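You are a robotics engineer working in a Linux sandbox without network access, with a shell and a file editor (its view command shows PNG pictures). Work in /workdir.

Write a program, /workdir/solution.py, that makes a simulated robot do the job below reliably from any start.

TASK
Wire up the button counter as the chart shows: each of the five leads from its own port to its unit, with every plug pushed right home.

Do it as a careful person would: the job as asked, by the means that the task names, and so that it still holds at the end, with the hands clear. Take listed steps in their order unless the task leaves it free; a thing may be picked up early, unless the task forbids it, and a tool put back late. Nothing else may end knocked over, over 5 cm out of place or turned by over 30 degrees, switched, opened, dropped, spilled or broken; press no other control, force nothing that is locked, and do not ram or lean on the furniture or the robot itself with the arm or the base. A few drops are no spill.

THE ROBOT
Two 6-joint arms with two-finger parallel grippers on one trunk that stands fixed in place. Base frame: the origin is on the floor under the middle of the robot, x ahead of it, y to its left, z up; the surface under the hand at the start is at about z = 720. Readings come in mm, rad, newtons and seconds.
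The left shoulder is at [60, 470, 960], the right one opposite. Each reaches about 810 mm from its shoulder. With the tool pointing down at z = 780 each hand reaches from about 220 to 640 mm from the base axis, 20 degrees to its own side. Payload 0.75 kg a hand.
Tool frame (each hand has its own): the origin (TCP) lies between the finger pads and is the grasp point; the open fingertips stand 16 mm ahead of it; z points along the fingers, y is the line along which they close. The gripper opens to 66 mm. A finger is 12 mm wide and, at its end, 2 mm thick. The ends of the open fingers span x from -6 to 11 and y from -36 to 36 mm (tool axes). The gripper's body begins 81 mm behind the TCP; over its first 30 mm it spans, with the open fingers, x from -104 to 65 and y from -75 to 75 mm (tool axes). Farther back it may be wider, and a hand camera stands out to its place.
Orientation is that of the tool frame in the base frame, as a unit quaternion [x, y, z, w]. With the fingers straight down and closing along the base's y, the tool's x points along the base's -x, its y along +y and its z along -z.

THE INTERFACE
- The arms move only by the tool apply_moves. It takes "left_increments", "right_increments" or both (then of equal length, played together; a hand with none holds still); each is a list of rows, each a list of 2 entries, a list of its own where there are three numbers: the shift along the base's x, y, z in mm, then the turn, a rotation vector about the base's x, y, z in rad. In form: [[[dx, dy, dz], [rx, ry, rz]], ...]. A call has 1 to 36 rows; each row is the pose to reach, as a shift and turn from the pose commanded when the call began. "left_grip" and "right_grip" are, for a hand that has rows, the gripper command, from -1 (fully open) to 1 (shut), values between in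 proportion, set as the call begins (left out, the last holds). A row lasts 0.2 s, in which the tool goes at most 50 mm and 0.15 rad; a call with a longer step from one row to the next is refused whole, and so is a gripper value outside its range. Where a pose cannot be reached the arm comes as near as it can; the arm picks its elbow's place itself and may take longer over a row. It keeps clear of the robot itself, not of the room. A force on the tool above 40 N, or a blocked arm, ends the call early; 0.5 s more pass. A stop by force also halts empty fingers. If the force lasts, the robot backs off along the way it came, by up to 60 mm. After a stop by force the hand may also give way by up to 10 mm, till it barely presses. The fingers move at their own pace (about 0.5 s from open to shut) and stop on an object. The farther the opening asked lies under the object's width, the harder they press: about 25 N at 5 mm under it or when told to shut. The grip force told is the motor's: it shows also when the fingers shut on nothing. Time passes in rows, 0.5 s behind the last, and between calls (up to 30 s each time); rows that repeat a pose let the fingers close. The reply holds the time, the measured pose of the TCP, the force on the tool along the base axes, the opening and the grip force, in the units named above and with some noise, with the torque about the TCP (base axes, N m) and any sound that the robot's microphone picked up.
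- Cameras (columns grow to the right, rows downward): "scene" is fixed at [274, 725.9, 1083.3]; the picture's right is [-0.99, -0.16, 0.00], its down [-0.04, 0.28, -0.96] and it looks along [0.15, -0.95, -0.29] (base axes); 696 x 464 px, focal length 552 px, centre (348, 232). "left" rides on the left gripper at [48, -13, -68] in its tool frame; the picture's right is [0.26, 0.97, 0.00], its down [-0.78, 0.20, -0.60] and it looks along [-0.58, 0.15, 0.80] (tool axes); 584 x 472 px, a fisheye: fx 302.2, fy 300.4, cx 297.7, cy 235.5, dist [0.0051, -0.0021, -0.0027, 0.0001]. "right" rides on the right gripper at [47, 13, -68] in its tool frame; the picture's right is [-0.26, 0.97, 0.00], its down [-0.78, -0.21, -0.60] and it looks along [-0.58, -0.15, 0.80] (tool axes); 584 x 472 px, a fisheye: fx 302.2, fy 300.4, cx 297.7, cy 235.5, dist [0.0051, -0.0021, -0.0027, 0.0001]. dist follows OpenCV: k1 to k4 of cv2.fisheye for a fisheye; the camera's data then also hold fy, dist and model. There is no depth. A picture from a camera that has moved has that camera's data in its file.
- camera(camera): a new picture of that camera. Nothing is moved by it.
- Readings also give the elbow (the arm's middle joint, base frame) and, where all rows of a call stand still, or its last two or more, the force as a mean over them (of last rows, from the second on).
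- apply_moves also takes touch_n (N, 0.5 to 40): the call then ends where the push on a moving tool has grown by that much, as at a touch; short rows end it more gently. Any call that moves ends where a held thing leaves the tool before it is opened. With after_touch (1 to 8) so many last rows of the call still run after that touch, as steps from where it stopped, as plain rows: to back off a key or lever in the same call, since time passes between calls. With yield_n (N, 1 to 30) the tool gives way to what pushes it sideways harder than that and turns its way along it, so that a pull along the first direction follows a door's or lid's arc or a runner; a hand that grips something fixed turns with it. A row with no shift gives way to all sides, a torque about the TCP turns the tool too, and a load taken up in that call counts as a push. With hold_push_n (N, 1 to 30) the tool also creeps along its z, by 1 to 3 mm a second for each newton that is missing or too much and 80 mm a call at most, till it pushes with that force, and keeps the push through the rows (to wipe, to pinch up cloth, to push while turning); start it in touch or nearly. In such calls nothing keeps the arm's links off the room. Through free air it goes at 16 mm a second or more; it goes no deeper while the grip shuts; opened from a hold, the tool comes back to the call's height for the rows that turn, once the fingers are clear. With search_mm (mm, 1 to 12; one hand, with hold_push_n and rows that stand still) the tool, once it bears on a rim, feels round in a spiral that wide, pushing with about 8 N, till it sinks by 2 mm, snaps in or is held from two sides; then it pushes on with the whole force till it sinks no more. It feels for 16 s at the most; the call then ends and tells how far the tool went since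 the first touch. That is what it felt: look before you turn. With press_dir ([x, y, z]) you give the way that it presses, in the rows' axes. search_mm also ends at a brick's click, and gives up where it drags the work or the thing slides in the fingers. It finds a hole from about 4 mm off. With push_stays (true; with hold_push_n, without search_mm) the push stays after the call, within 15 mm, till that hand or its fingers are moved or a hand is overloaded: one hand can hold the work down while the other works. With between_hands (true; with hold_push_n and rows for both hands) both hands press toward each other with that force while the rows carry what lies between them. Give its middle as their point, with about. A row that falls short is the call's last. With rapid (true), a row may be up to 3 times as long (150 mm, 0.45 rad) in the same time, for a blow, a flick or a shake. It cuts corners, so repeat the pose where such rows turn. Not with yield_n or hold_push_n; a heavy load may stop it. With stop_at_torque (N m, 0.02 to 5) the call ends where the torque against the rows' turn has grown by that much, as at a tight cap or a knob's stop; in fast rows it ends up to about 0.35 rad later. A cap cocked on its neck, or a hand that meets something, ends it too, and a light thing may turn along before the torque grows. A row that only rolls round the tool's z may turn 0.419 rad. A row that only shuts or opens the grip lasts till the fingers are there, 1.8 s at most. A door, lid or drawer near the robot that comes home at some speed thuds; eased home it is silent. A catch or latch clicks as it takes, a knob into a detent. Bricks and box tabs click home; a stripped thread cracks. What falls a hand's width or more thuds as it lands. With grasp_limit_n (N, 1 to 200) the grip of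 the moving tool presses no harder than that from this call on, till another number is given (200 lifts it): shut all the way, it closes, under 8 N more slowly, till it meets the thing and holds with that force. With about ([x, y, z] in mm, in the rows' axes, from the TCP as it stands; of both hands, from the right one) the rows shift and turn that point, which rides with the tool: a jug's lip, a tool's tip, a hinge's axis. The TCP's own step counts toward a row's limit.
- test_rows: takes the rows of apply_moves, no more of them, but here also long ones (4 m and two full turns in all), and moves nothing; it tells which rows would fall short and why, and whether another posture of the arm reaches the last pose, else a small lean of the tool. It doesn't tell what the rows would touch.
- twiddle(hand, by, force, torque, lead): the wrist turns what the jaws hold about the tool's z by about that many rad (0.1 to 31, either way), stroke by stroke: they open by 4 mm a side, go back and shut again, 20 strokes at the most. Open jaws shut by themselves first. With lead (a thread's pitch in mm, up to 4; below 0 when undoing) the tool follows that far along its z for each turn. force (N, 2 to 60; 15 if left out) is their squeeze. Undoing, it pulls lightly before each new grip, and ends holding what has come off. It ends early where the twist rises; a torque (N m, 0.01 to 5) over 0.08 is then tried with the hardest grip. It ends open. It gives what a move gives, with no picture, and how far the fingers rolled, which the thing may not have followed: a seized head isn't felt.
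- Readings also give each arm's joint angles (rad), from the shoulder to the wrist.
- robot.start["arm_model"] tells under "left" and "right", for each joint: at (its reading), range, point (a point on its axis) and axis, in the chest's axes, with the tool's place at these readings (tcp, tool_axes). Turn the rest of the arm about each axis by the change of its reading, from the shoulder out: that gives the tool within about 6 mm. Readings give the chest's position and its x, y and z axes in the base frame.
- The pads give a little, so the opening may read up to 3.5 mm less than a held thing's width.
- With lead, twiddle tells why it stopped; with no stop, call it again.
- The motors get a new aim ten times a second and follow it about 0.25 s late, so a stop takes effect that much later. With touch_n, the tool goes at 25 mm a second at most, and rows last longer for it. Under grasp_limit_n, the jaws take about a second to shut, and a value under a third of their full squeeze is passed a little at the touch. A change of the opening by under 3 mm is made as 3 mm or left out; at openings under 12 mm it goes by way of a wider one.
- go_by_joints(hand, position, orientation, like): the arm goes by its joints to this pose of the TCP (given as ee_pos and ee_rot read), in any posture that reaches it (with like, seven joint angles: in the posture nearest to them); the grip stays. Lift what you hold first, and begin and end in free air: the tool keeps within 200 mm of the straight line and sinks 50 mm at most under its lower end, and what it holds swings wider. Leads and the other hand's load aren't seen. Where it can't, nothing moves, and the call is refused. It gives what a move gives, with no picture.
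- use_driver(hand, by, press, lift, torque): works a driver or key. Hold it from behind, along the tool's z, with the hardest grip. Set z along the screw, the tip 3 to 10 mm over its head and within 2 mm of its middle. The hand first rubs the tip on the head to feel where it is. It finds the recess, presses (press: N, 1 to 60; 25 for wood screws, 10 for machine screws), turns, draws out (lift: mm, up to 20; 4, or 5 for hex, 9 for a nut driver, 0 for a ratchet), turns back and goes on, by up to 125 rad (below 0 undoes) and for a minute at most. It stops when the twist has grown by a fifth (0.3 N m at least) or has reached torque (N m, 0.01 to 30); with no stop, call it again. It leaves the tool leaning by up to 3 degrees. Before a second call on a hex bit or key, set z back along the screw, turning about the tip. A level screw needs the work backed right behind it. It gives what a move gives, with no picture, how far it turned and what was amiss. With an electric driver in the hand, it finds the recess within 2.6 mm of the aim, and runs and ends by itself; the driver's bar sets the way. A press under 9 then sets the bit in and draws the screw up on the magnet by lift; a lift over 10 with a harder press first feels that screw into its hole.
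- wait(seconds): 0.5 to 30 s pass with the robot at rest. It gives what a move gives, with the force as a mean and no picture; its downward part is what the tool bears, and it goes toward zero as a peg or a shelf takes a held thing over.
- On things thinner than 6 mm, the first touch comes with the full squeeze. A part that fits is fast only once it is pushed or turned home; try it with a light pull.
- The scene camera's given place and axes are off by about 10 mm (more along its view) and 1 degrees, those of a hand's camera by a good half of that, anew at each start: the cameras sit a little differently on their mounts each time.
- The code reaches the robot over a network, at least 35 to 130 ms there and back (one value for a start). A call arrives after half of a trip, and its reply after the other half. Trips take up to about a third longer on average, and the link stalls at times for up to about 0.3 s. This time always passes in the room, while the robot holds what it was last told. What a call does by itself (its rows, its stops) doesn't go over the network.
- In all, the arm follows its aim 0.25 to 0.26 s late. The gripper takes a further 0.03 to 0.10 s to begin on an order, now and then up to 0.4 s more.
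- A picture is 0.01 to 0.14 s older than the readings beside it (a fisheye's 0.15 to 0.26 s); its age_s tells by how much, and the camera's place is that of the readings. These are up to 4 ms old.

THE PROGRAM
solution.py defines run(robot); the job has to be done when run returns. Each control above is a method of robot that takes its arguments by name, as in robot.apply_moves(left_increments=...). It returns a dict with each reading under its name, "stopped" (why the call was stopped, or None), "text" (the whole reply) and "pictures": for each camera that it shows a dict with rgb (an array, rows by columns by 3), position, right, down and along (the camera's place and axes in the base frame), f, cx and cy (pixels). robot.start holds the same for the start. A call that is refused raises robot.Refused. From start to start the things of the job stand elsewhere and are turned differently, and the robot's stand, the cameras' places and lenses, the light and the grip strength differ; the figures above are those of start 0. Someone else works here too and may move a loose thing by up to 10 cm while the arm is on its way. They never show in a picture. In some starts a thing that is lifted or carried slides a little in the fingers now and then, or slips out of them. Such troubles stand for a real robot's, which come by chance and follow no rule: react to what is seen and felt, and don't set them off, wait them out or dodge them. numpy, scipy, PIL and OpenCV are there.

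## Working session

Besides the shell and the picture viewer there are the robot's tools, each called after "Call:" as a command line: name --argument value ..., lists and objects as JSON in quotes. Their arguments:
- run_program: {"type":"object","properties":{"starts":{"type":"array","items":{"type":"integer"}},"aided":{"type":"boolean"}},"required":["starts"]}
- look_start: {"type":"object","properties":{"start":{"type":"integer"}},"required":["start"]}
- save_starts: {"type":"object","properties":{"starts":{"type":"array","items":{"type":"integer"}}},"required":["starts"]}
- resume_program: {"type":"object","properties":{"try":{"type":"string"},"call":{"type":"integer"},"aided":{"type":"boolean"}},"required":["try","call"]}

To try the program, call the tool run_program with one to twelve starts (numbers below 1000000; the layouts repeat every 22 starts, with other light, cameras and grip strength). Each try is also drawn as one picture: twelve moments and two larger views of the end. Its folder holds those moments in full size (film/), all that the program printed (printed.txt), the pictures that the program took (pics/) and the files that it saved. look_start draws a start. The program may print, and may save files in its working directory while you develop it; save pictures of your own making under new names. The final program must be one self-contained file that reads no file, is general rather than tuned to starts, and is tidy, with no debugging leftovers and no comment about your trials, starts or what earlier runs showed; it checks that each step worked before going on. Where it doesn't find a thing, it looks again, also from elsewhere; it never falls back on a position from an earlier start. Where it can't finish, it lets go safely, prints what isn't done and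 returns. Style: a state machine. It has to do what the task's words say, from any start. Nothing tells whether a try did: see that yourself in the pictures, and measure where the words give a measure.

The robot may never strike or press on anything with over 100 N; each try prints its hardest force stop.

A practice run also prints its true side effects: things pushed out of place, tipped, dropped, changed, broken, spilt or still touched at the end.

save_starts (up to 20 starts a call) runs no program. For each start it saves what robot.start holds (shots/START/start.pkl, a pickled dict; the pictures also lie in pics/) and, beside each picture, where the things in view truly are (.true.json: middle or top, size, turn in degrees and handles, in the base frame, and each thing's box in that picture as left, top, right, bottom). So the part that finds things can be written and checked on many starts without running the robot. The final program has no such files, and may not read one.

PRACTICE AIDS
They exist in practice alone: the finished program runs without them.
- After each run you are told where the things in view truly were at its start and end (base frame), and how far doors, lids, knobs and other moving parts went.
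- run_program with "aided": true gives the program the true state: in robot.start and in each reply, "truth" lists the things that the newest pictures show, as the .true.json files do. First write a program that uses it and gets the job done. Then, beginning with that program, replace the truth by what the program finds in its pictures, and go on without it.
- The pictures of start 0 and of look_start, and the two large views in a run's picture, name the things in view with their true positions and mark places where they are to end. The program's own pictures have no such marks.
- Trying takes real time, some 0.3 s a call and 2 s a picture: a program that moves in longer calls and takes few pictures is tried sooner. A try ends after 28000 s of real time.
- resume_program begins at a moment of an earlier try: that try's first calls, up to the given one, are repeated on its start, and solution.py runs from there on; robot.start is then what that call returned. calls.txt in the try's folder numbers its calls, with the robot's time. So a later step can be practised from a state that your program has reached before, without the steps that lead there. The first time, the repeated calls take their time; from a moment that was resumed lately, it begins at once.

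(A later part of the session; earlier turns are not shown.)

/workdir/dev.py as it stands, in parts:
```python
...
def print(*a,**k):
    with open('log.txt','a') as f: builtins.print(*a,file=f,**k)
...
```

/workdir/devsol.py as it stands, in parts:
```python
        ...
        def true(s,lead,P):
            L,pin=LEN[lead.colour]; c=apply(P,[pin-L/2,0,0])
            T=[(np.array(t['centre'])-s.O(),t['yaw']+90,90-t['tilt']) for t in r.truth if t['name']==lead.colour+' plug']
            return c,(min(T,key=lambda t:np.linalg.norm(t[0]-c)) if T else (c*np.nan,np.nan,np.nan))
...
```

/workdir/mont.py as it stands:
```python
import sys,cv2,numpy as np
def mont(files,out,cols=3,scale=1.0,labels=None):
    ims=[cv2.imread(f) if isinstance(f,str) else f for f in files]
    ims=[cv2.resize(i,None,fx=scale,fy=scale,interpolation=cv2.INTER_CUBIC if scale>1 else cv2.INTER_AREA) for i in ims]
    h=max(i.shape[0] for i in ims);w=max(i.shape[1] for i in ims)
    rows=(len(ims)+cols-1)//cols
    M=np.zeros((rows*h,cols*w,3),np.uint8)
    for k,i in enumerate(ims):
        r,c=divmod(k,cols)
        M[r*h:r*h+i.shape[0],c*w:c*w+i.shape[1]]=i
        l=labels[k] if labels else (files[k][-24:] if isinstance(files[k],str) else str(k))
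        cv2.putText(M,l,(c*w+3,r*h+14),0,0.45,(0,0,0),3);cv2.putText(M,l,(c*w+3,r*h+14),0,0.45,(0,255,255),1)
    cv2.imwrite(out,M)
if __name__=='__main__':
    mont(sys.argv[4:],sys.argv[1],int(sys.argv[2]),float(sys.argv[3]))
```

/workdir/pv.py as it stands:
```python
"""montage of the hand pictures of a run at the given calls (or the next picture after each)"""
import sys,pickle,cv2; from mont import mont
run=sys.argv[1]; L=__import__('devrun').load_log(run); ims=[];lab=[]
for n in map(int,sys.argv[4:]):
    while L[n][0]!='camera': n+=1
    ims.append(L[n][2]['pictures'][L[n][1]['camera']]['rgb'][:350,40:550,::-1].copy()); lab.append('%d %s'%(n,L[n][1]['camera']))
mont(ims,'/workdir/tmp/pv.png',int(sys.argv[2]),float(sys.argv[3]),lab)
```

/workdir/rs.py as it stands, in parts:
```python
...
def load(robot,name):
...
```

```bash
cd /workdir && for s in 0 1 2 4 8; do python3 brief.py runs/024_start$s; done | cut -c1-260; python3 brief.py runs/024_start7 | cut -c1-220 | head -24
```

```text
== runs/024_start0
  37 yel(-59,-377,-94) r(15,11)>start k: w12.0 h.93 4:1 7:4 8:8 10:11 10:12 10:14* 10:14 gap0.2/-0.3
  69 gre(-97,-392,-84) r(15,18)>label p: w15.9 h.87 4:2 7:3 8:4 11:5 10:5 13:6 16:8 16:9* 16:10 gap-0.2/0.2
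 101 gre(-92,144,88) r(15,26,-10,0,0.7)>PRINT: w16.1 h.78 4:1 7:2 8:3 11:4 14:5 10:5 13:5 16:7 16:8* 16:9 gap1.6/0.2 w16.1 RESEAT 10:7 13:8 16:8 19:8 22:8 25:8 25:8 25:8 gap-0.0/0.2 LOST
 171 yel(-8,80,73) r(38,18,-28,0,0.7)>None: w0.0 FAIL
 184 red(-146,319,87) l(15,18)>bowl fe: w12.0 h.85 4:3 7:7 10:15 10:20 10:22 10:23 10:25 10:28 10:29 10:31* 10:31 gap-0.2/-0.3
 225 red(-255,-107,-111) r(15,18,-10,0,0.7)>FEEDER: w12.4 h.76 4:1 7:2 8:11 10:18 10:21 10:23 10:26 10:28 10:31* 10:32 gap-0.4/-0.3
 263 blu(-187,123,145) l(15,4,0,0,5.2)>None: w10.8 SET_DOWN
 282 blu(-170,261,69) l(20,26)>light g: w16.3 h.37 4:4 7:6 10:9 10:10 13:10 16:11 19:12 22:22* 22:23 gap0.7/-0.3
 325 blu(-90,-115,-73) r(15,4,0,0,5.2)>None: w12.2 SET_DOWN
 341 blu(-149,-59,-68) r(15,26)>GATE: w15.9 h.85 4:2 7:2 8:10 10:14 10:18* 10:19 gap0.6/-0.3
 371 bla(-203,-442,-86) r(15,18)>battery: w12.0 h.70 4:4 7:6 10:10* 10:11 gapNone/-0.3
 410 bla(-253,145,94) r(15,26)>POWER: w12.0 h.72 4:2 7:2 8:4 11:5 10:6 13:8* 13:9 gap1.0/-0.3 BLIND BLIND BLIND BLIND BLIND
     check gap0.2/-0.3 gap-0.0/0.2 gap-0.1/-0.3 gap1.0/0.2 gap2.6/-0.3 w12.2 RESEAT 10:9 13:9 16:9 19:9 22:9 25:10 25:11 25:12 25:13 25:13 25:14 25:15 gap0.0/-0.3 BLIND BLIND BLIND BLIND BLIND
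     check gap-0.2/-0.3 gap-0.6/-0.3 gap0.3/-0.3 gap-0.2/-0.3
END calls 602 cpu 90 wall 1245 grasps 12 missing ['START']
== runs/024_start1
  41 yel(-48,-311,-83) r(15,18,10,0,0.7)>start k: w12.1 h.67 4:4 7:8 10:14* 10:15 gap0.1/-0.3
  83 red(-95,-118,-100) r(15,18)>FEEDER: w11.9 h.89 4:3 7:10 10:20 10:27 10:31* 10:31 gap-0.4/-0.3
 125 blu(-40,308,84) l(15,26,-10,0,0.7)>light g: w12.4 h.91 SET_DOWN
 156 yel(-79,102,62) r(15,26)>START: w11.9 h.76 4:2 7:4 8:10 10:13 10:15* 10:16 gap0.1/-0.3
 186 red(-144,209,74) l(15,4,0,0,5.2)>None: w11.0 SET_DOWN
 202 red(-83,300,77) l(15,18)>bowl fe: w11.0 h.54 4:7 10:8 13:9 16:10 16:13 16:17 16:41 gapNone/21.7 w0.0 RESEAT RECOVER
 239 red(-24,358,52) l(15,34)>bowl fe: w10.9 h.65 4:6 10:14 10:20 10:24 10:27 10:28 10:30 10:32 10:34 10:36* 10:36 gap-0.4/-0.3
 271 blu(-202,294,92) l(15,26)>light g: w11.9 h.87 4:3 7:5 10:11 10:15* 10:16 gap1.5/-0.3
 304 blu(-56,-96,-63) r(15,26,0,0,5.2)>None: w11.9 <313 reach> SET_DOWN LOST LOST LOST LOST LOST
 346 gre(-164,-372,-90) r(15,11)>label p: w15.8 h.96 4:1 7:3 8:5 10:6 13:10* 13:10 gap-0.7/0.2
 383 gre(-180,154,92) r(15,18,0,0,5.2)>None: w15.8 SET_DOWN
 399 gre(-124,-61,46) r(15,11)>PRINT: w15.8 h.91 4:1 7:1 8:1 MISS h.96 4:2 7:4 8:4 11:6 10:6 13:7 16:7 19:10* 19:10 gap-0.6/0.2
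 443 bla(-243,-320,-99) r(15,11)>battery: w12.0 h.72 4:3 7:4 8:6 10:7 13:8 16:10* 16:11 gap-0.5/0.7
 476 bla(-159,154,80) r(15,26)>POWER: w11.9 h.59 4:3 7:6 10:11* 10:12 gap-0.8/-0.3 LOST LOST LOST
 513 blu(-54,-68,-45) r(5,18,10,0,5.2)>None: w12.0 <523 reach> SET_DOWN LOST
 536 blu(-21,-42,-20) r(26,26,10,0,0.7)>None: w12.0 <546 blocked> <547 blocked> SET_DOWN LOST LOST
 563 blu(-49,-42,-24) r(20,18,0,0,5.2)>None: w2.4 FAIL LOST
 577 blu(-50,-91,-42) r(11,34)>GATE: FAIL LOST LOST LOST
 600 blu(-39,-103,-46) r(26,26,10,0,0.7)>None: w12.0 SET_DOWN
 619 blu(-178,-73,-75) r(20,26)>GATE: w10.9 h.74 4:3 7:4 8:10 10:13 10:13 13:15 13:17* 13:18 gap-1.1/-0.3
     check gap0.2/0.7 gap0.4/0.2 gap0.1/-0.3 gap0.8/0.7 gap1.3/1.2 gap0.4/0.7 gap0.1/-0.3 gap-1.3/-0.3 gap1.1/-0.3 gap-0.1/-0.3
END calls 674 cpu 100 wall 1555 grasps 20 missing []
== runs/024_start2
  35 yel(-38,40,91) r(15,4,-10,0,0.7)>START: w12.0 h.89 4:0 7:0 8:6 10:9 10:10 13:11 16:14* 16:15 gap0.1/-0.3
  76 yel(-44,-331,-51) r(15,18)>start k: w12.0 h.87 4:2 7:3 8:8 10:12 10:14* 10:15 gap-0.1/-0.3
 104 blu(-68,323,92) l(15,18,-10,0,0.7)>light g: w12.0 h.96 4:0 7:1 8:8 10:10 10:12 13:14* 13:15 gap0.2/-0.3
 146 gre(-123,-285,-95) r(15,18)>label p: w16.1 h.91 4:2 7:4 8:4 11:6 10:9* 10:9 gap-0.5/0.2
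 175 gre(-99,166,82) r(15,34)>None: w16.1 SET_DOWN
 194 gre(-112,96,98) r(15,26)>PRINT: w16.1 h.91 4:2 7:4 8:4 11:7 10:9* 10:9 gap-1.4/0.2
 232 red(-162,384,95) l(15,18)>bowl fe: w12.0 h.85 4:2 7:7 10:17 10:22 10:28 10:31* 10:31 gap0.4/-0.3
 265 red(-144,-140,-84) r(15,18)>FEEDER: w12.0 h.70 <276 blocked> <279 force> <281 force> <282 force> <283 force> <284 force> <285 force> <286 force> <287 force> <288 force> 4:2 7:2 <291 force> 8:2! <292 force> 11:6! <293 force> 10:7! <294 force> 13:9! <295 fo
 322 blu(-152,-103,-86) r(15,26)>GATE: w12.0 h.85 4:2 7:2 8:8 10:12 10:15 10:16* 10:16 gap-0.9/-0.3
 356 red(-123,-66,-80) r(15,18)>FEEDER: w12.0 h.89 4:2 7:7 10:17 10:24 10:31* 10:31 gap-0.2/-0.3
 383 bla(-181,-471,-82) r(15,11)>battery: w12.0 h.72 4:2 7:4 8:6 10:8 10:10* 10:10 gap-0.2/0.7
 419 bla(-265,142,97) r(15,18)>POWER: w12.0 h.63 4:2 7:5 10:10* 10:11 gap-0.3/-0.3
     check gap0.3/0.7 gap0.1/0.2 gap0.4/-0.3 gap0.4/-0.3 gap0.6/0.2 gap-0.4/-0.3 gap-0.9/-0.3 gap-0.4/-0.3 gap-0.1/-0.3 gap0.5/-0.3
END calls 467 cpu 45 wall 1083 grasps 12 missing []
== runs/024_start4
  35 yel(-31,39,90) r(15,18,-18,0,0.7)>START: w12.1 h.87 4:4 7:6 10:10 10:11 13:13 13:15* 13:15 gap0.0/-0.3
  65 yel(-46,-322,-44) r(15,18)>start k: w11.9 h.85 4:2 7:4 8:9 10:12 10:14* 10:16 gap0.1/-0.3
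  92 gre(-99,-311,-84) r(15,18)>label p: w15.8 h.89 4:1 7:3 8:3 11:5 10:6 13:8 13:9* 13:9 gap-0.1/0.2
 135 blu(-123,369,90) l(15,26)>light g: w11.9 h.80 4:2 7:4 8:8 10:10 10:13* 10:14 gap2.0/-0.3 w11.9 RESEAT 10:14 13:14 16:14 19:14 22:15 25:16 25:17 25:18 25:18 gap1.1/-0.3 w11.9 RESEAT 10:15 13:14 16:15 19:15 22:15 25:16 25:16 25:17 25:17 gap1.6/-0.3 w11.9 RE
 227 blu(-86,-63,-51) r(15,26)>GATE: w11.9 h.89 4:2 7:4 8:10 10:14* 10:15 gap-0.1/-0.3
 263 red(-156,350,95) l(15,18)>bowl fe: w11.9 h.89 4:1 7:4 8:11 10:17 10:20 10:21 13:25 13:29 13:31* 13:31 gap-0.0/-0.3
 304 red(-136,-121,-76) r(11,26)>FEEDER: w11.9 h.98 4:2 7:2 8:11 10:18 10:21 10:23 13:26 13:31* 13:32 gap-0.1/-0.3
 340 gre(-144,140,64) r(5,26)>None: w15.8 <353 force> SET_DOWN
 357 gre(-92,22,44) r(15,18)>PRINT: w15.8 h.93 4:2 7:3 8:4 11:5 10:7 10:9* 10:9 gap-0.4/0.2
 394 bla(-131,-403,-78) r(15,11)>battery: w11.9 h.78 4:2 7:4 8:6 10:10* 10:10 gap-0.1/-0.3
 426 bla(-251,147,95) r(15,26)>POWER: w11.9 h.65 4:1 7:2 8:4 11:5 10:6 13:9* 13:9 gap0.6/-0.3
     check gap0.3/-0.3 gap0.4/0.2 gap0.4/-0.3 gap0.4/-0.3 gap0.2/0.2 gap-0.1/-0.3 gap0.6/-0.3 gap0.2/-0.3 gap1.0/0.7 gap0.1/-0.3
END calls 483 cpu 43 wall 1044 grasps 11 missing []
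== runs/024_start8
  35 yel(-42,14,88) r(15,18,-10,0,0.7)>START: w11.9 h.80 4:2 7:6 10:10 10:11 13:15* 13:15 gap-0.1/-0.3
  64 yel(-90,-330,-52) r(15,18)>start k: w11.9 h.80 4:3 7:5 10:9 10:10 13:12 13:14* 13:15 gap-0.1/-0.3
  92 gre(-177,-304,-95) r(15,18)>label p: w15.8 h.89 4:2 7:4 8:5 10:6 13:9* 13:10 gap-0.1/0.2
 130 gre(-94,146,70) r(15,34)>PRINT: w15.8 h.87 4:2 7:5 10:7 10:8 10:10* 10:10 gap-1.2/0.2
 167 blu(-154,367,96) l(15,26)>light g: w11.9 h.78 4:3 7:6 10:9 10:12 10:14* 10:14 gap1.6/-0.3 w11.9 RESEAT 10:14 13:14 16:14 19:15 22:15 25:16 25:17 25:18 25:19 gap0.4/-0.3
 216 blu(-94,-68,-50) r(26,18)>None: w11.9 SET_DOWN
 232 blu(-106,-11,-36) r(15,18)>GATE: w11.9 h.80 4:1 7:2 8:8 10:11 10:12 13:15* 13:16 gap-0.2/-0.3
 261 red(-247,389,91) l(15,18)>bowl fe: w11.9 h.80 4:3 7:9 10:18 10:25 10:31* 10:31 gap-0.2/-0.3
 293 red(-226,-100,-89) r(11,26)>FEEDER: w11.9 h.85 4:3 7:8 10:16 10:21 10:22 13:26 13:30 13:32* 13:33 gap-0.1/-0.3
 323 bla(-253,-343,-91) r(15,18)>battery: w11.9 h.67 4:2 7:3 8:5 10:6 13:9 13:10* 13:11 gap-0.4/0.7
 358 bla(-186,186,104) l(5,11)>None: w11.9 SET_DOWN
 374 bla(-188,174,117) l(15,4,0,0,5.2)>None: w12.3 SET_DOWN LOST LOST LOST LOST LOST
 420 bla(-190,164,124) r(5,18,-10,0,0.7)>None: w11.9 SET_DOWN
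 437 bla(-176,112,76) r(15,26)>POWER: w12.1 h.54 4:2 7:3 8:5 10:6 13:9* 13:10 gap-0.1/-0.3
     check gap0.1/0.7 gap0.3/0.2 gap0.2/-0.3 gap-0.2/-0.3 gap0.9/0.2 gap-0.3/-0.3 gap-0.7/-0.3 gap1.6/-0.3 w11.9 RESEAT 10:14 13:15 16:15 19:16 22:16 25:17 25:18 25:18 gap0.1/-0.3
     check gap2.0/-0.3 w11.9 RESEAT 10:15 13:16 16:16 19:16 22:17 25:18 gap0.8/-0.3
     check gap0.1/-0.3
END calls 524 cpu 55 wall 1160 grasps 14 missing []
== runs/024_start7
  35 yel(-30,-319,-83) r(15,18,18,0,0.7)>start k: w12.0 h.80 4:2 7:5 10:10 10:14* 10:14 gap0.2/-0.3
  66 yel(-71,96,84) r(15,26,-10,0,0.7)>START: w11.9 h.78 4:3 7:4 8:9 10:10 10:11 13:14* 13:15 gap-0.2/-0.3
  95 gre(-37,172,83) r(15,34,-18,0,0.7)>PRINT: w16.0 h.74 SET_DOWN
 116 blu(-97,364,89) l(15,26)>light g: w11.8 h.83 4:2 7:4 8:9 10:14* 10:15 gap0.5/-0.3
 154 blu(-94,-72,-83) r(15,18)>GATE: w11.8 h.78 4:1 7:3 8:8 10:10 10:10 13:13* 13:14 gap-0.1/-0.3
 182 bla(-102,-447,-87) r(15,11)>battery: w11.8 h.65 4:2 7:4 8:5 10:6 13:8 13:10* 13:10 gap-0.3/-0.3
 213 red(-132,357,93) l(15,18)>bowl fe: w11.8 h.80 4:2 7:7 10:14 10:19 10:21 10:23 10:25 10:28 10:30* 10:31 gap-0.2/-0.3 LOST
 256 red(-143,-125,-78) r(15,4,0,0,5.2)>None: w11.9 SET_DOWN
 287 red(-232,46,-30) r(11,18)>FEEDER: w11.9 h.80 4:3 7:7 10:14 10:19 10:23 10:26 10:30* 10:31 gap-0.5/-0.3 LOST
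 346 bla(-150,185,95) l(26,4,0,0,5.2)>None: w11.9 SET_DOWN LOST LOST LOST LOST
 438 bla(-156,180,97) l(15,4,0,0,5.2)>None: w11.9 SET_DOWN
 471 bla(-260,94,126) r(15,26)>POWER: w11.9 h.57 4:2 7:4 8:8 10:9* 10:9 gap-0.4/-0.3 LOST LOST LOST LOST LOST LOST LOST LOST LOST LOST LOST LOST LOST LOST LOST LOST LOST LOST LOST LOST LOST LOST LOST LOST LOST LOST LOST 
END calls 7894 cpu 1439 wall 10228 grasps 12 missing ['PRINT', 'label printer']
```

```bash
cd /workdir && grep -v '^      F' runs/024_start0/log.txt | cut -c1-200 | sed -n 1,62p; python3 pv.py 024_start0 4 0.62 26 30 34 36 66 98 148 165 168 170 173 440
```

```text
   0 calibrate -> survey (array([547.64, -96.87, 765.82]), [6, 5], 0.19)
  26 survey   -> choose blu(-38,-127,-46) blu(-176,206,118) red(-145,304,86) red(-228,-216,-97) bla(-204,-425,-85) bla(-253,181,94) gre(-92,107,73) gre(-99,-377,-84) yel(-58,-359,-94) yel(-36,-13,85)
  33 choose   -> inspect yellow [-35, 2, -40, 85, 1, -2] 1.75 right (15, 18, -10, 0, 0.7) START [-2.2, -1.0, -0.4, -0.7, 0.6]
  33 inspect  -> choose 
  35 choose   -> inspect yellow [-60, -375, -40, -95, 0, 2] 1.93 right (15, 11, 0, 0, 0.7) start key [-1.9, 0.7, -0.5, -0.6, 0.1]
  35 inspect  -> choose 
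  37 choose   -> grasp yellow [-59, -377, -41, -94, 0, -4] 1.89 right (15, 11, 0, 0, 0.7) start key [-1.3, -1.1, -1.2, -0.5, 0.3]
      shut 12.0 25.0
  37 grasp    -> present w 12.0/24 err [-0.9 -1.2 -0.4  0.7 -0.1] roll 0 pads [-17.8   0.    0.2]
      held share 0.93 moved [-1.2 -1.5  0.1 -0.6 -2.1  0. ]
  45 present  -> enter w 12.0/24 err [-0.3 -0.  -1.1  0.2 -0.1] roll 0 pads [-16.5   1.3   0.7]
  47 enter    -> push 
      call 57 miss 0.6 [ -16.  -167.2   15.1] [-6.6  2.5 -0.8] snap  
  54 push     -> release 
      gap start key 0.2 true [-0.3 -0.1 -0.5  0.  -1. ]
  58 release  -> survey 
  63 survey   -> choose blu(-32,-125,-45) blu(-176,206,118) red(-145,304,86) red(-227,-215,-98) bla(-203,-425,-85) bla(-253,181,94) gre(-90,108,73) gre(-97,-377,-83) yel(-28,2,94)
  65 choose   -> inspect blue [-22, -137, -40, -46, 1, 5] 1.87 right (15, 34, 0, 0, 0.7) GATE [2.4, -1.2, -5.4, 40.3, 2.1]
  65 inspect  -> choose 
  67 choose   -> inspect green [-96, -393, -39, -84, -4, 1] 1.86 right (15, 18, 0, 0, 0.7) label printer [-0.2, -0.4, -0.3, 0.2, -3.9]
  67 inspect  -> choose 
  69 choose   -> grasp green [-97, -392, -40, -84, 0, -3] 1.97 right (15, 18, 0, 0, 0.7) label printer [-0.9, 0.0, -0.9, -0.4, 0.4]
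      shut 15.9 24.9
  69 grasp    -> present w 15.9/25 err [ 0.2  0.6 -0.5  0.1 -0.1] roll 0 pads [-17.1   0.   -0.2]
      held share 0.87 moved [-0.  -1.6  0.3 -0.7 -0.6  0. ]
  77 present  -> enter w 15.9/24 err [ 0.3  0.2 -0.  -0.4 -0.6] roll 0 pads [-17.1   1.4  -0.3]
  79 enter    -> push 
      call 91 miss 1.4 [ -18.3 -266.9   15.2] [-21.2  -2.4  -1.6] snap  
  87 push     -> release 
      gap label printer -0.2 true [ 0.2 -0.1 -1.5  0.  -2. ]
  92 release  -> survey 
  97 survey   -> choose blu(-34,-121,-63) blu(-176,206,118) red(-145,304,86) red(-228,-217,-96) bla(-203,-425,-85) bla(-253,181,94) gre(-93,127,86) yel(-20,7,94)
  99 choose   -> inspect green [-92, 143, -40, 87, 1, -1] 1.94 right (15, 26, -10, 0, 0.7) PRINT [-1.3, -0.3, -0.2, -1.3, 1.3]
  99 inspect  -> choose 
 101 choose   -> grasp green [-92, 144, -40, 88, 0, 0] 1.93 right (15, 26, -10, 0, 0.7) PRINT [-0.8, 0.3, -0.7, -0.5, 0.2]
      shut 16.1 25.2
 101 grasp    -> present w 16.1/24 err [-0.3 -0.4 -0.5 -0.4  0.2] roll 0 pads [-19.6   0.    3.7]
      held share 0.78 moved [ 0.9 -0.3  0.4  0.8  1.   0. ]
 109 present  -> enter w 16.1/24 err [-1.3  0.   0.1 -0.3  0.8] roll 0 pads [-20.5   0.6   3. ]
 111 enter    -> push 
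      call 133 miss 1.6 [-24.7 -39.   18.4] [-19.4  -1.    1.1] snap  
 129 push     -> release 
      gap PRINT 1.6 true [ 0.2  0.  -1.5  1.  -2. ]
 134 release  -> reseat 
      shut 16.1 24.5
 139 reseat   -> push 
 144 push     -> release 
      gap PRINT -0.0 true [ 0.2  0.  -0.5  0.   0. ]
 152 release  -> survey 
 157 survey   -> choose blu(-34,-121,-63)! blu(-176,206,118)! red(-145,304,86) red(-228,-217,-96) bla(-203,-425,-85) bla(-253,181,94) yel(-20,7,94)!
 157 choose   -> inspect blue [-184, 221, -40, 119, -1, -4] 1.86 left (15, 18, 10, 0, 0.7) light gate [-1.9, 83.6, -4.2, 89.7, -13.8]
 157 inspect  -> survey 
 160 survey   -> choose blu(-174,124,133) blu(-81,-169,-33) red(-228,-216,-97) red(-145,303,86) bla(-254,179,94) bla(-204,-426,-84) yel(-12,66,73)
 169 choose   -> inspect yellow [-8, 81, -40, 73, 1, 1] 1.92 right (38, 18, -28, 0, 0.7) None [-0.0, 1.0, -0.1, 0.0, 1.4]
 169 inspect  -> choose 
 171 choose   -> grasp yellow [-8, 80, -39, 73, 0, 0] 1.87 right (38, 18, -28, 0, 0.7) None [-0.8, -0.4, 0.3, -0.1, 0.2]
      shut 0.0 19.2
 171 grasp    -> choose 
 181 choose   -> inspect red [-145, 320, -41, 87, 2, -1] 1.86 left (15, 18, 0, 0, 0.7) bowl feeder [-0.4, 0.5, -1.1, -0.4, 2.0]
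 181 inspect  -> choose 
 184 choose   -> grasp red [-146, 319, -40, 87, 0, 1] 1.98 left (15, 18, 0, 0, 0.7) bowl feeder [-1.2, -0.2, -0.6, 0.3, 0.1]
      shut 12.0 25.4
```

View /workdir/tmp/pv.png

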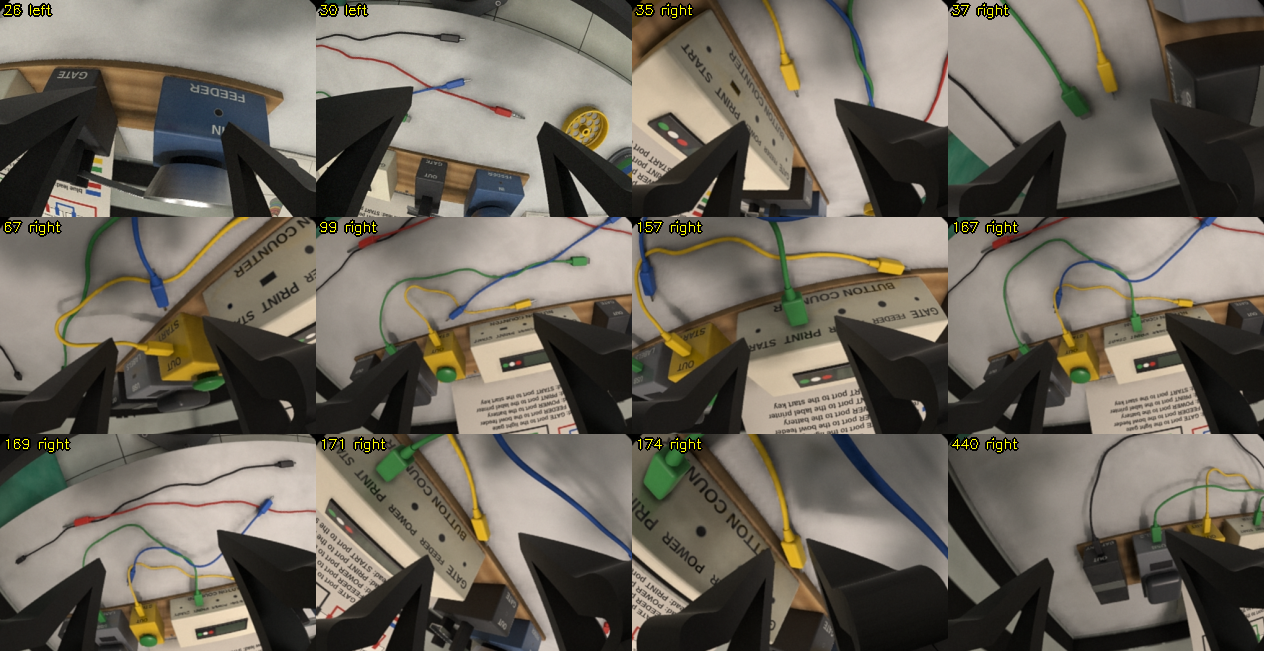

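```bash
cd /workdir && cat > cut_log.py <<'E'
import pickle,sys
run,n=sys.argv[1],int(sys.argv[2]); p=f'/workdir/runs/{run}/log.pkl'
with open(p,'rb') as f: L=[pickle.load(f) for _ in range(n)]
with open(p,'wb') as f:
    for x in L: pickle.dump(x,f)
E
python3 cut_log.py 024_start7 600; du -sh runs/024_start7/*; grep -v '^      F' runs/024_start7/log.txt | cut -c1-200 | sed -n 24,44p;  grep -v '^      F' runs/024_start7/log.txt | cut -c1-200 | awk '$1>500 && $1<540' | head -12; python3 pv.py 024_start7 4 0.62 30 92 95 98 103 108 112 114 150 245 330 510
```

```text
184K	runs/024_start7/calls.txt
3.0M	runs/024_start7/film
1.3M	runs/024_start7/film.png
145M	runs/024_start7/log.pkl
108K	runs/024_start7/log.txt
1.3G	runs/024_start7/pics
4.0K	runs/024_start7/printed.txt
4.0K	runs/024_start7/solution.py
      call 87 miss 2.6 [-22.9 -80.5  16.7] [-9.3  4.5 -0.7] snap  
  84 push     -> release 
      gap START -0.2 true [-0.3  0.  -0.5  0.   0. ]
  88 release  -> survey 
  93 survey   -> choose blu(-96,348,87) blu(-103,-18,-91) red(-137,-184,-92) red(-131,341,92) bla(-148,175,94) bla(-102,-430,-86)! gre(-39,157,82) gre(-123,-323,-108)
  93 choose   -> inspect green [-37, 174, -40, 82, 0, 0] 1.92 right (15, 34, -18, 0, 0.7) PRINT [0.6, 1.2, -0.3, -0.6, 0.1]
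  93 inspect  -> choose 
  95 choose   -> grasp green [-37, 172, -40, 83, 0, 0] 1.81 right (15, 34, -18, 0, 0.7) PRINT [0.4, -0.1, -0.3, -0.1, -0.3]
      shut 16.0 33.1
  95 grasp    -> present w 16.0/33 err [-0.5 -1.6 -0.5 -1.7  0.2] roll 0 pads [-21.7   0.    7.4]
      held share 0.74 moved [2.4 1.4 1.3 1.5 0.5 0. ]
 103 present  -> set_down w 16.0/32 err [-3.1 -1.5 -0.9 -2.3  1.1] roll 0 pads [-21.7   0.    7.4]
 105 set_down -> survey 
 111 survey   -> choose blu(-96,348,87) blu(-104,-19,-91) red(-138,-185,-93) red(-131,341,92) bla(-149,173,94) bla(-102,-431,-86) gre(-184,-29,100) gre(-126,-395,-143)
 113 choose   -> inspect blue [-96, 364, -40, 87, 1, -5] 1.91 left (15, 26, 0, 0, 0.7) light gate [-1.0, -0.7, -0.3, -1.8, 0.6]
 113 inspect  -> choose 
 116 choose   -> grasp blue [-97, 364, -40, 89, 0, 0] 1.98 left (15, 26, 0, 0, 0.7) light gate [-1.3, -0.8, -1.0, -0.4, 0.1]
      shut 11.8 33.2
 116 grasp    -> present w 11.8/32 err [-0.9  0.2  0.4  0.2 -0.1] roll 0 pads [-17.4   0.   -0.7]
      held share 0.83 moved [-0.9  1.4 -0.8  0.4  0.6  0. ]
 124 present  -> enter w 11.8/33 err [-0.1 -0.1 -1.5  0.2  0.3] roll 0 pads [-16.6  -1.3  -0.1]
 504 survey   -> choose gre(-142,-138,-94)
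 517 choose   -> inspect green [-144, -154, -40, -94, 1, 12] 1.85 right (20, 18, 0, 0, 0.7) PRINT [0.0, -1.8, -2.6, 20.8, 1.2]
 517 inspect  -> survey 
 520 survey   -> choose gre(-142,-138,-94)
 533 choose   -> inspect green [-144, -154, -41, -94, 2, 13] 1.89 right (15, 18, 0, 0, 0.7) PRINT [0.1, -1.8, -2.6, 20.9, 1.6]
 533 inspect  -> survey 
 536 survey   -> choose gre(-143,-132,-96)
```

View /workdir/tmp/pv.png

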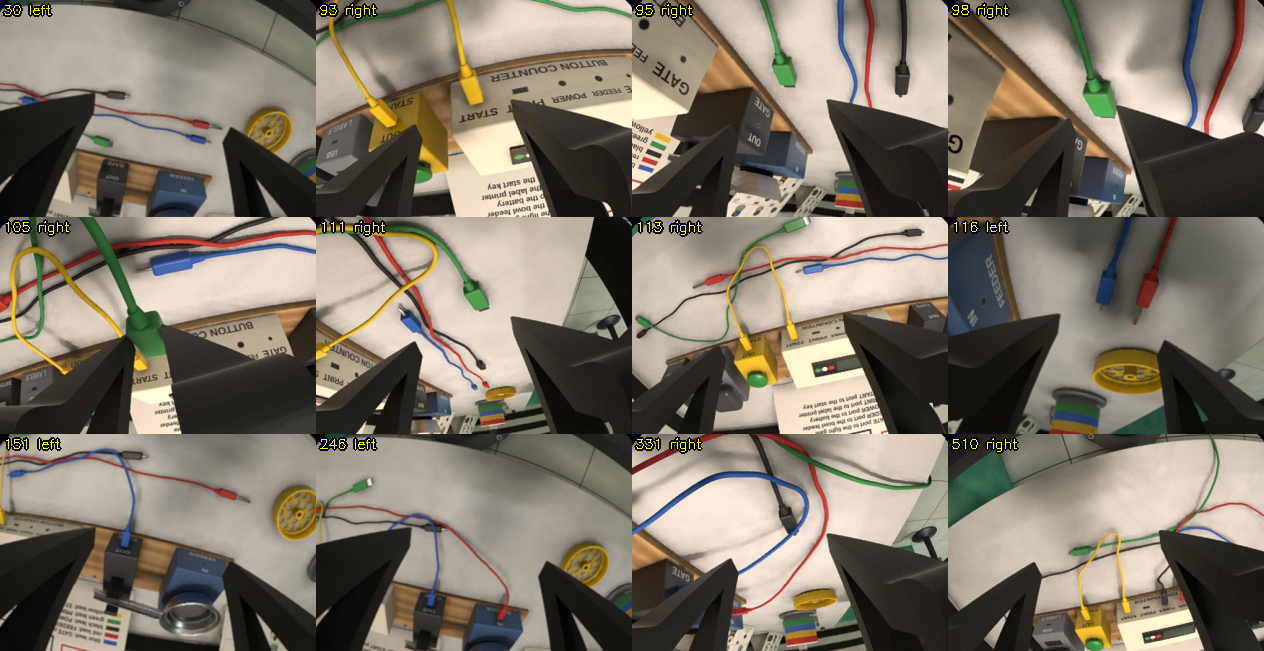

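```bash
cd /workdir && rm -rf runs/024_start7/pics; awk '/^ 265 choose/{p=1} /^ 322 choose/{p=0} p' runs/024_start2/log.txt | cut -c1-190; python3 pv.py 024_start2 4 0.62 262 265 268 275 278 300 312 320
```

```text
 265 choose   -> grasp red [-144, -140, -40, -84, -1, 0] 1.74 right (15, 18, 0, 0, 0.7) FEEDER [0.0, -0.0, -0.4, -0.8, -2.1]
      shut 12.0 24.3
      call 273 miss 9.6 [-145.6  -88.1   60.5] [ 5.6 -0.8 -6.4]   
 265 grasp    -> present w 12.0/24 err [ 1.1  0.2  0.2  0.2 -0.9] roll 0 pads [-15.2   0.   -1.5]
      call 274 miss 60.5 [-104.1  -10.2   34.5] [ 10.  -15.6   0.7]   
      held share 0.70 moved [-0.8 -0.9 -0.6 -0.9  0.3 -0. ]
 273 present  -> enter w 12.0/24 err [ 0.7  0.8 -1.3 -0.2 -0.4] roll 15 pads [-14.4   0.7  -0.9]
      call 276 miss 44.1 [-82.5  -5.2  12.8] [ 4.5  1.4 -3.2]  stopped in row 3 (right hand): the arm was blocked; the commanded pose is now th 
      call 278 miss 31.0 [-44.6   9.8  14.7] [-13.3 -23.    4.8]   
      call 279 miss 33.1 [-44.3   6.4   1.6] [ 0.  -1.5  2. ]  stopped in row 3 (right hand): the force on the tool passed its limit at 41 N (t 
      call 280 miss 57.4 [-44.3  11.    7.8] [-13.6 -28.5  -2.6]   
      call 281 miss 57.8 [-44.1   7.1   5. ] [ 0.4 -1.7  1.4]  stopped in row 3 (right hand): the force on the tool passed its limit at 44 N (t 
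      call 282 miss 58.0 [-43.7   6.2   1.5] [ 0.2 -0.8  2.2]  stopped in row 4 (right hand): the force on the tool passed its limit at 43 N (t 
      call 283 miss 86.8 [-43.7   7.    5.1] [-0.4 -1.7  1.7]  stopped in row 5 (right hand): the force on the tool passed its limit at 40 N (t 
      call 284 miss 86.3 [-43.2   6.3   0.7] [1.5 0.  1.3]  stopped in row 4 (right hand): the force on the tool passed its limit at 46 N (t 
      call 285 miss 85.8 [-43.    6.   -0.5] [ 1.  -1.2  1.3]  stopped in row 4 (right hand): the force on the tool passed its limit at 43 N (t 
      call 286 miss 117.3 [-42.6   6.7   0.4] [ 0.8 -0.7  2.3]  stopped in row 4 (right hand): the force on the tool passed its limit at 41 N (t 
      call 287 miss 115.5 [-42.3   6.8  -0.4] [ 0.9 -0.2  2.1]  stopped in row 4 (right hand): the force on the tool passed its limit at 45 N (t 
      call 288 miss 115.4 [-41.9   6.5  -2.1] [1.1 0.  1. ]  stopped in row 4 (right hand): the force on the tool passed its limit at 45 N (t 
      call 289 miss 35.8 [-42.8   7.1  -6.1] [-12.5 -14.9  -0.6]   
      F 4s [  2.4 -32.9 -22.3] err [ 2.2  0.8 -3.4  1.2  8.8] [-12.5 -14.9  -0.6]  
      call 290 miss 35.4 [-42.8   7.3  -5.8] [-24.  -20.7  -1.8]   
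      F 7s [  2.4 -32.8 -22. ] err [ 2.2  1.  -3.1  2.1  8.7] [-24.  -20.7  -1.8]  
      call 291 miss 40.2 [-42.7   2.6  -7.2] [-0.6 -2.9  3.4]  stopped in row 8 (right hand): the force on the tool passed its limit at 44 N (t 
      F 8w [  2.4 -36.5 -23.5] err [ 2.3  1.2 -3.4  1.4  8.2] [-0.6 -2.9  3.4]   the force on the tool passed 
      call 292 miss 39.9 [-39.5   3.3  -7.6] [ 0.  -0.8  2.1]  stopped in row 9 (right hand): the force on the tool passed its limit at 44 N (t 
      F 11w [  6.  -36.  -22.8] err [ 5.8  0.6 -3.6  0.4 10.8] [ 0.  -0.8  2.1]   the force on the tool passed 
 275 enter    -> push 
      call 293 miss 37.9 [-38.5   4.2  -5.4] [-1.2 -2.4  3.9]  stopped in row 7 (right hand): the force on the tool passed its limit at 44 N (t 
      F 10w [  6.7 -34.9 -21.3] err [ 5.5  0.7 -4.5  1.4 12.7] [-1.2 -2.4  3.9]   the force on the tool passed 
      call 294 miss 39.1 [-36.5   3.4  -6.2] [-1.7 -2.1  4.3]  stopped in row 8 (right hand): the force on the tool passed its limit at 46 N (t 
      F 13w [  8.8 -35.3 -21.7] err [ 7.6  0.1 -4.2  0.7 17.2] [-1.7 -2.1  4.3]   the force on the tool passed 
      call 295 miss 40.8 [-35.7   1.8  -6.9] [-4.1 -4.8  2.3]  stopped in row 4 (right hand): the force on the tool passed its limit at 44 N (t 
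      F 13w [  9.6 -36.8 -22.8] err [ 8.4  0.6 -5.   1.7 18.7] [-4.1 -4.8  2.3]   the force on the tool passed 
      call 296 miss 38.1 [-35.4   3.4  -4.2] [-1.7 -2.2  1.9]  stopped in row 4 (right hand): the force on the tool passed its limit at 40 N (t 
      F 16w [  9.8 -35.6 -20. ] err [ 7.6  1.1 -4.3  1.4 19.5] [-1.7 -2.2  1.9]   the force on the tool passed 
      call 297 miss 39.2 [-32.7   1.9  -3.4] [-0.9 -1.6  2.3]  stopped in row 4 (right hand): the force on the tool passed its limit at 40 N (t 
      F 19w [ 12.7 -37.3 -19.1] err [ 8.5  0.5 -4.5  1.1 24.4] [-0.9 -1.6  2.3]   the force on the tool passed 
      call 298 miss 38.4 [-29.9   2.9  -3.7] [-2.9 -1.9  3.7]  stopped in row 4 (right hand): the force on the tool passed its limit at 40 N (t 
      F 19w [ 15.4 -36.  -19.2] err [ 9.2  0.6 -4.7  0.5 26.1] [-2.9 -1.9  3.7]   the force on the tool passed 
      call 299 miss 38.6 [-29.6   2.8  -4.2] [-1.9 -1.4  3.8]  stopped in row 4 (right hand): the force on the tool passed its limit at 40 N (t 
      F 19w [ 15.8 -36.  -19.9] err [ 9.6  0.5 -5.3  0.6 27.3] [-1.9 -1.4  3.8]   the force on the tool passed 
      call 300 miss 39.1 [-29.2   2.7  -5.1] [-3.1 -3.1  4.3]  stopped in row 4 (right hand): the force on the tool passed its limit at 40 N (t 
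      F 22w [ 16.2 -35.8 -20.6] err [10.   0.4 -5.1  0.1 29.1] [-3.1 -3.1  4.3]   the force on the tool passed 
      call 301 miss 39.0 [-28.3   3.1  -5.6] [-3.1 -2.9  5.2]  stopped in row 4 (right hand): the force on the tool passed its limit at 43 N (t 
      F 25w [ 17.1 -35.7 -21.2] err [10.9  0.8 -4.7  0.7 30.3] [-3.1 -2.9  5.2]   the force on the tool passed 
      call 302 miss 38.9 [-27.8   3.   -5.3] [-3.8 -2.2  5. ]  stopped in row 5 (right hand): the force on the tool passed its limit at 43 N (t 
      F 25w [ 17.6 -35.6 -20.9] err [11.3  0.7 -4.4  0.9 29.3] [-3.8 -2.2  5. ]   the force on the tool passed 
      call 303 miss 39.0 [-27.2   3.   -5.5] [-3.9 -2.8  6.8]  stopped in row 5 (right hand): the force on the tool passed its limit at 43 N (t 
      F 25w [ 18.2 -35.9 -21.1] err [12.   0.6 -4.6  0.5 30.2] [-3.9 -2.8  6.8]   the force on the tool passed 
      call 304 miss 39.4 [-26.9   2.8  -5.9] [-4.8 -2.9  6.5]  stopped in row 4 (right hand): the force on the tool passed its limit at 43 N (t 
      F 25w [ 18.5 -35.8 -21.4] err [12.3  0.5 -5.   0.9 31.2] [-4.8 -2.9  6.5]   the force on the tool passed 
 292 push     -> release 
      call 307 miss 11.4 [-32.1 -13.4  63.4] [ 5.3  3.1 -2.8]   
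      call 308 miss 12.9 [-31.4 -24.4  65. ] [ 5.4  0.1 -5.6]   
      gap FEEDER None true [105.7 110.   37.5  72.    2. ]
 304 release  -> reseat 
      call 310 miss 21.2 [-55.6  40.1  70.4] [ 0.4 -0.5  1. ]   
      shut 0.0 18.7
 309 reseat   -> recover 
 314 recover  -> survey 
      call 317 miss 10.2 [-148.6  -57.9  219.8] [ 4.8  4.2 -0.5]   
 316 survey   -> choose blu(-152,-86,-86) red(-114,-60,-71) bla(-182,-456,-83) bla(-265,145,97)
 318 choose   -> inspect red [-110, -76, -40, -72, 2, 4] 1.81 right (20, 18, 0, 0, 0.7) FEEDER [-0.0, -0.2, -2.3, 0.4, 3.9]
 318 inspect  -> choose 
 320 choose   -> inspect blue [-152, -103, -41, -86, 2, -4] 1.95 right (15, 26, 0, 0, 0.7) GATE [-0.1, -0.9, -2.0, -0.2, -0.9]
 320 inspect  -> choose 
```

View /workdir/tmp/pv.png

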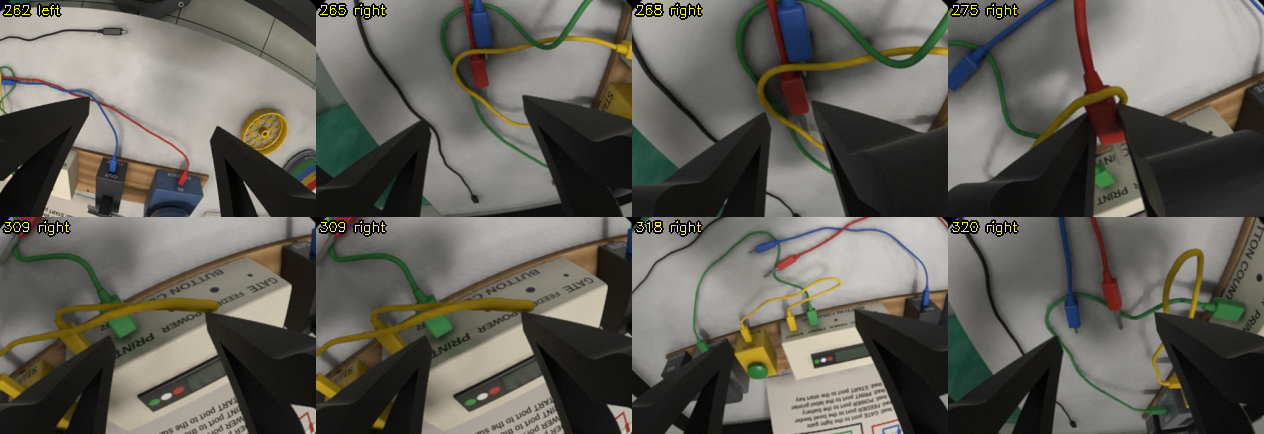

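```bash
cd /workdir && cat lay.py | head -30; ls shots/0 shots/0/pics; python3 - <<'E'
import json,glob,numpy as np
for s in range(22):
    T={}
    for f in glob.glob(f'/workdir/shots/{s}/pics/*.true.json'):
        d=json.load(open(f)); d=d if isinstance(d,list) else d.get('things',d)
        for t in d:
            T[(t['name'],tuple(t.get('centre') or t.get('middle') or t.get('top')))]=t
    if s==0: print(sorted({k[0] for k in T}))
E
```

```text
from exp import *
from mont import mont
ims=[]
for s in range(22):
    st=pickle.load(open(f'shots/{s}/start.pkl','rb')); out=None
    X,Y=np.meshgrid(np.arange(620,160,-3.),np.arange(640,-660,-3.),indexing='ij'); P=np.stack([X,Y,0*X+722],-1)
    for side in('right','left'):
        p=Picture(st['pictures'][side]); u=p.project(apply(inv(p.read_pose),P)); im=p.sample(u,p.rgb)*p.shows(u)[...,None]
        out=im if out is None else np.where(((Y>-60)&(im.mean(2)>0))[...,None],im,out)
    ims.append(np.ascontiguousarray(out.astype(np.uint8)[...,::-1]))
mont(ims,'tmp/m.png',4,1.05)
shots/0:
pics
start.pkl

shots/0/pics:
000_left.json
000_left.png
000_left.true.json
000_right.json
000_right.png
000_right.true.json
000_scene.json
000_scene.png
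000_scene.true.json
['black lead', 'black plug', 'blue lead', 'blue plug', 'green lead', 'green plug', 'new sieve', 'red lead', 'red plug', 'yellow lead', 'yellow plug']
```

```bash
cd /workdir && python3 - <<'E'
import json,glob,numpy as np
for s in range(22):
    T={}
    for f in glob.glob(f'/workdir/shots/{s}/pics/*.true.json'):
        d=json.load(open(f)); d=d if isinstance(d,list) else d.get('things',d)
        for t in d:
            T[(t['name'],tuple(t.get('centre') or t.get('middle') or t.get('top')))]=t
    out='%2d '%s
    for c in 'yellow green black blue red'.split():
        P=sorted([k[1] for k in T if k[0]==c+' plug'],key=lambda p:p[1])
        out+=' %s '%c[:3]+' '.join('(%d,%d%s)'%(p[0],p[1],'^' if p[2]>727.5 else '') for p in P)
    print(out)
E
python3 lay.py
```

```text
 0  yel (490,-462) (513,-111) gre (449,-476) (456,8) bla (343,-526) (293,79) blu (509,-228^) (369,107) red (318,-327^) (401,214)
 1  yel (499,-398) (455,-49) gre (383,-455) (370,31) bla (306,-404) (411,195) blu (417,-164) (507,194) red (453,-209) (466,332)
 2  yel (518,-426) (509,-74) gre (426,-368) (445,117) bla (364,-555) (283,47) blu (447,-159^) (481,210) red (463,-261) (386,280)
 3  yel (495,-466) (499,-114) gre (435,-532) (375,-49) bla (323,-551) (292,55) blu (424,-230) (422,142) red (367,-276) (323,271)
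 4  yel (517,-426) (517,-74) gre (447,-394) (411,85^) bla (413,-488) (289,107) blu (446,-115) (424,256) red (425,-295) (391,244)
 5  yel (440,-423) (438,-71) gre (399,-399) (433,87) bla (366,-334) (344,273) blu (394,-17) (417,354) red (320,-297) (283,249)
 6  yel (489,-516) (488,-164) gre (347,-535) (386,-50) bla (322,-442) (378,163) blu (453,-304) (476,66) red (432,-472) (409,75)
 7  yel (516,-405) (475,-56) gre (423,-422) (507,56) bla (444,-530) (398,73) blu (443,-121) (451,251) red (408,-295) (416,251)
 8  yel (491,-451) (504,-100) gre (372,-386) (463,88) bla (296,-425) (317,168^) blu (436,-117) (395,253) red (325,-259) (300,283)
 9  yel (425,-275) (465,75) gre (377,-281) (458,200) bla (317,-415) (367,191) blu (379,-20) (432,348) red (285,-309) (295,239)
10  yel (371,-375) (442,-31) gre (291,-323) (357,158) bla (341,-480) (274,120) blu (377,-181) (412,190) red (276,-242) (235,302)
11  yel (475,-372) (504,-21) gre (409,-362) (369,121) bla (329,-377) (297,230) blu (430,-88) (488,280) red (344,-291) (421,248)
12  yel (503,-393) (504,-41) gre (418,-437) (512,41) bla (329,-408) (384,197) blu (459,-137) (460,235) red (404,-340) (332,188)
13  yel (501,-357) (475,-6) gre (475,-542) (411,-59) bla (368,-577) (404,29) blu (447,-120) (455,252) red (339,-311) (281,234)
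14  yel (397,-403) (464,-58) gre (291,-438) (243,31) bla (366,-488) (361,116) blu (385,-168) (374,197) red (372,-308) (324,237)
15  yel (490,-413) (484,-61) gre (456,-537) (415,-52) bla (332,-508) (383,98) blu (447,-212) (440,160) red (409,-311) (472,231)
16  yel (418,-395) (421,-45) gre (416,-472) (504,7) bla (315,-473) (298,135) blu (456,-171) (461,201) red (427,-296) (326,241)
17  yel (423,-259) (462,91) gre (372,-481) (366,6) bla (255,-379) (223,227) blu (380,-162) (380,210) red (291,-353) (319,195)
18  yel (494,-282) (408,59) gre (433,-394) (467,87) bla (367,-518) (362,90) blu (509,-181) (507,191) red (356,-285) (302,261)
19  yel (427,-334) (409,17) gre (372,-404) (449,76) bla (358,-479) (274,121) blu (379,-141) (459,222) red (272,-356) (348,181)
20  yel (470,-294) (454,57) gre (422,-370) (510,109) bla (340,-457) (305,149) blu (433,-108) (489,258) red (405,-274) (398,272)
21  yel (426,-389) (467,-39) gre (401,-304) (379,179) bla (322,-494) (406,103) blu (448,-110) (462,261) red (328,-299) (291,248)
```

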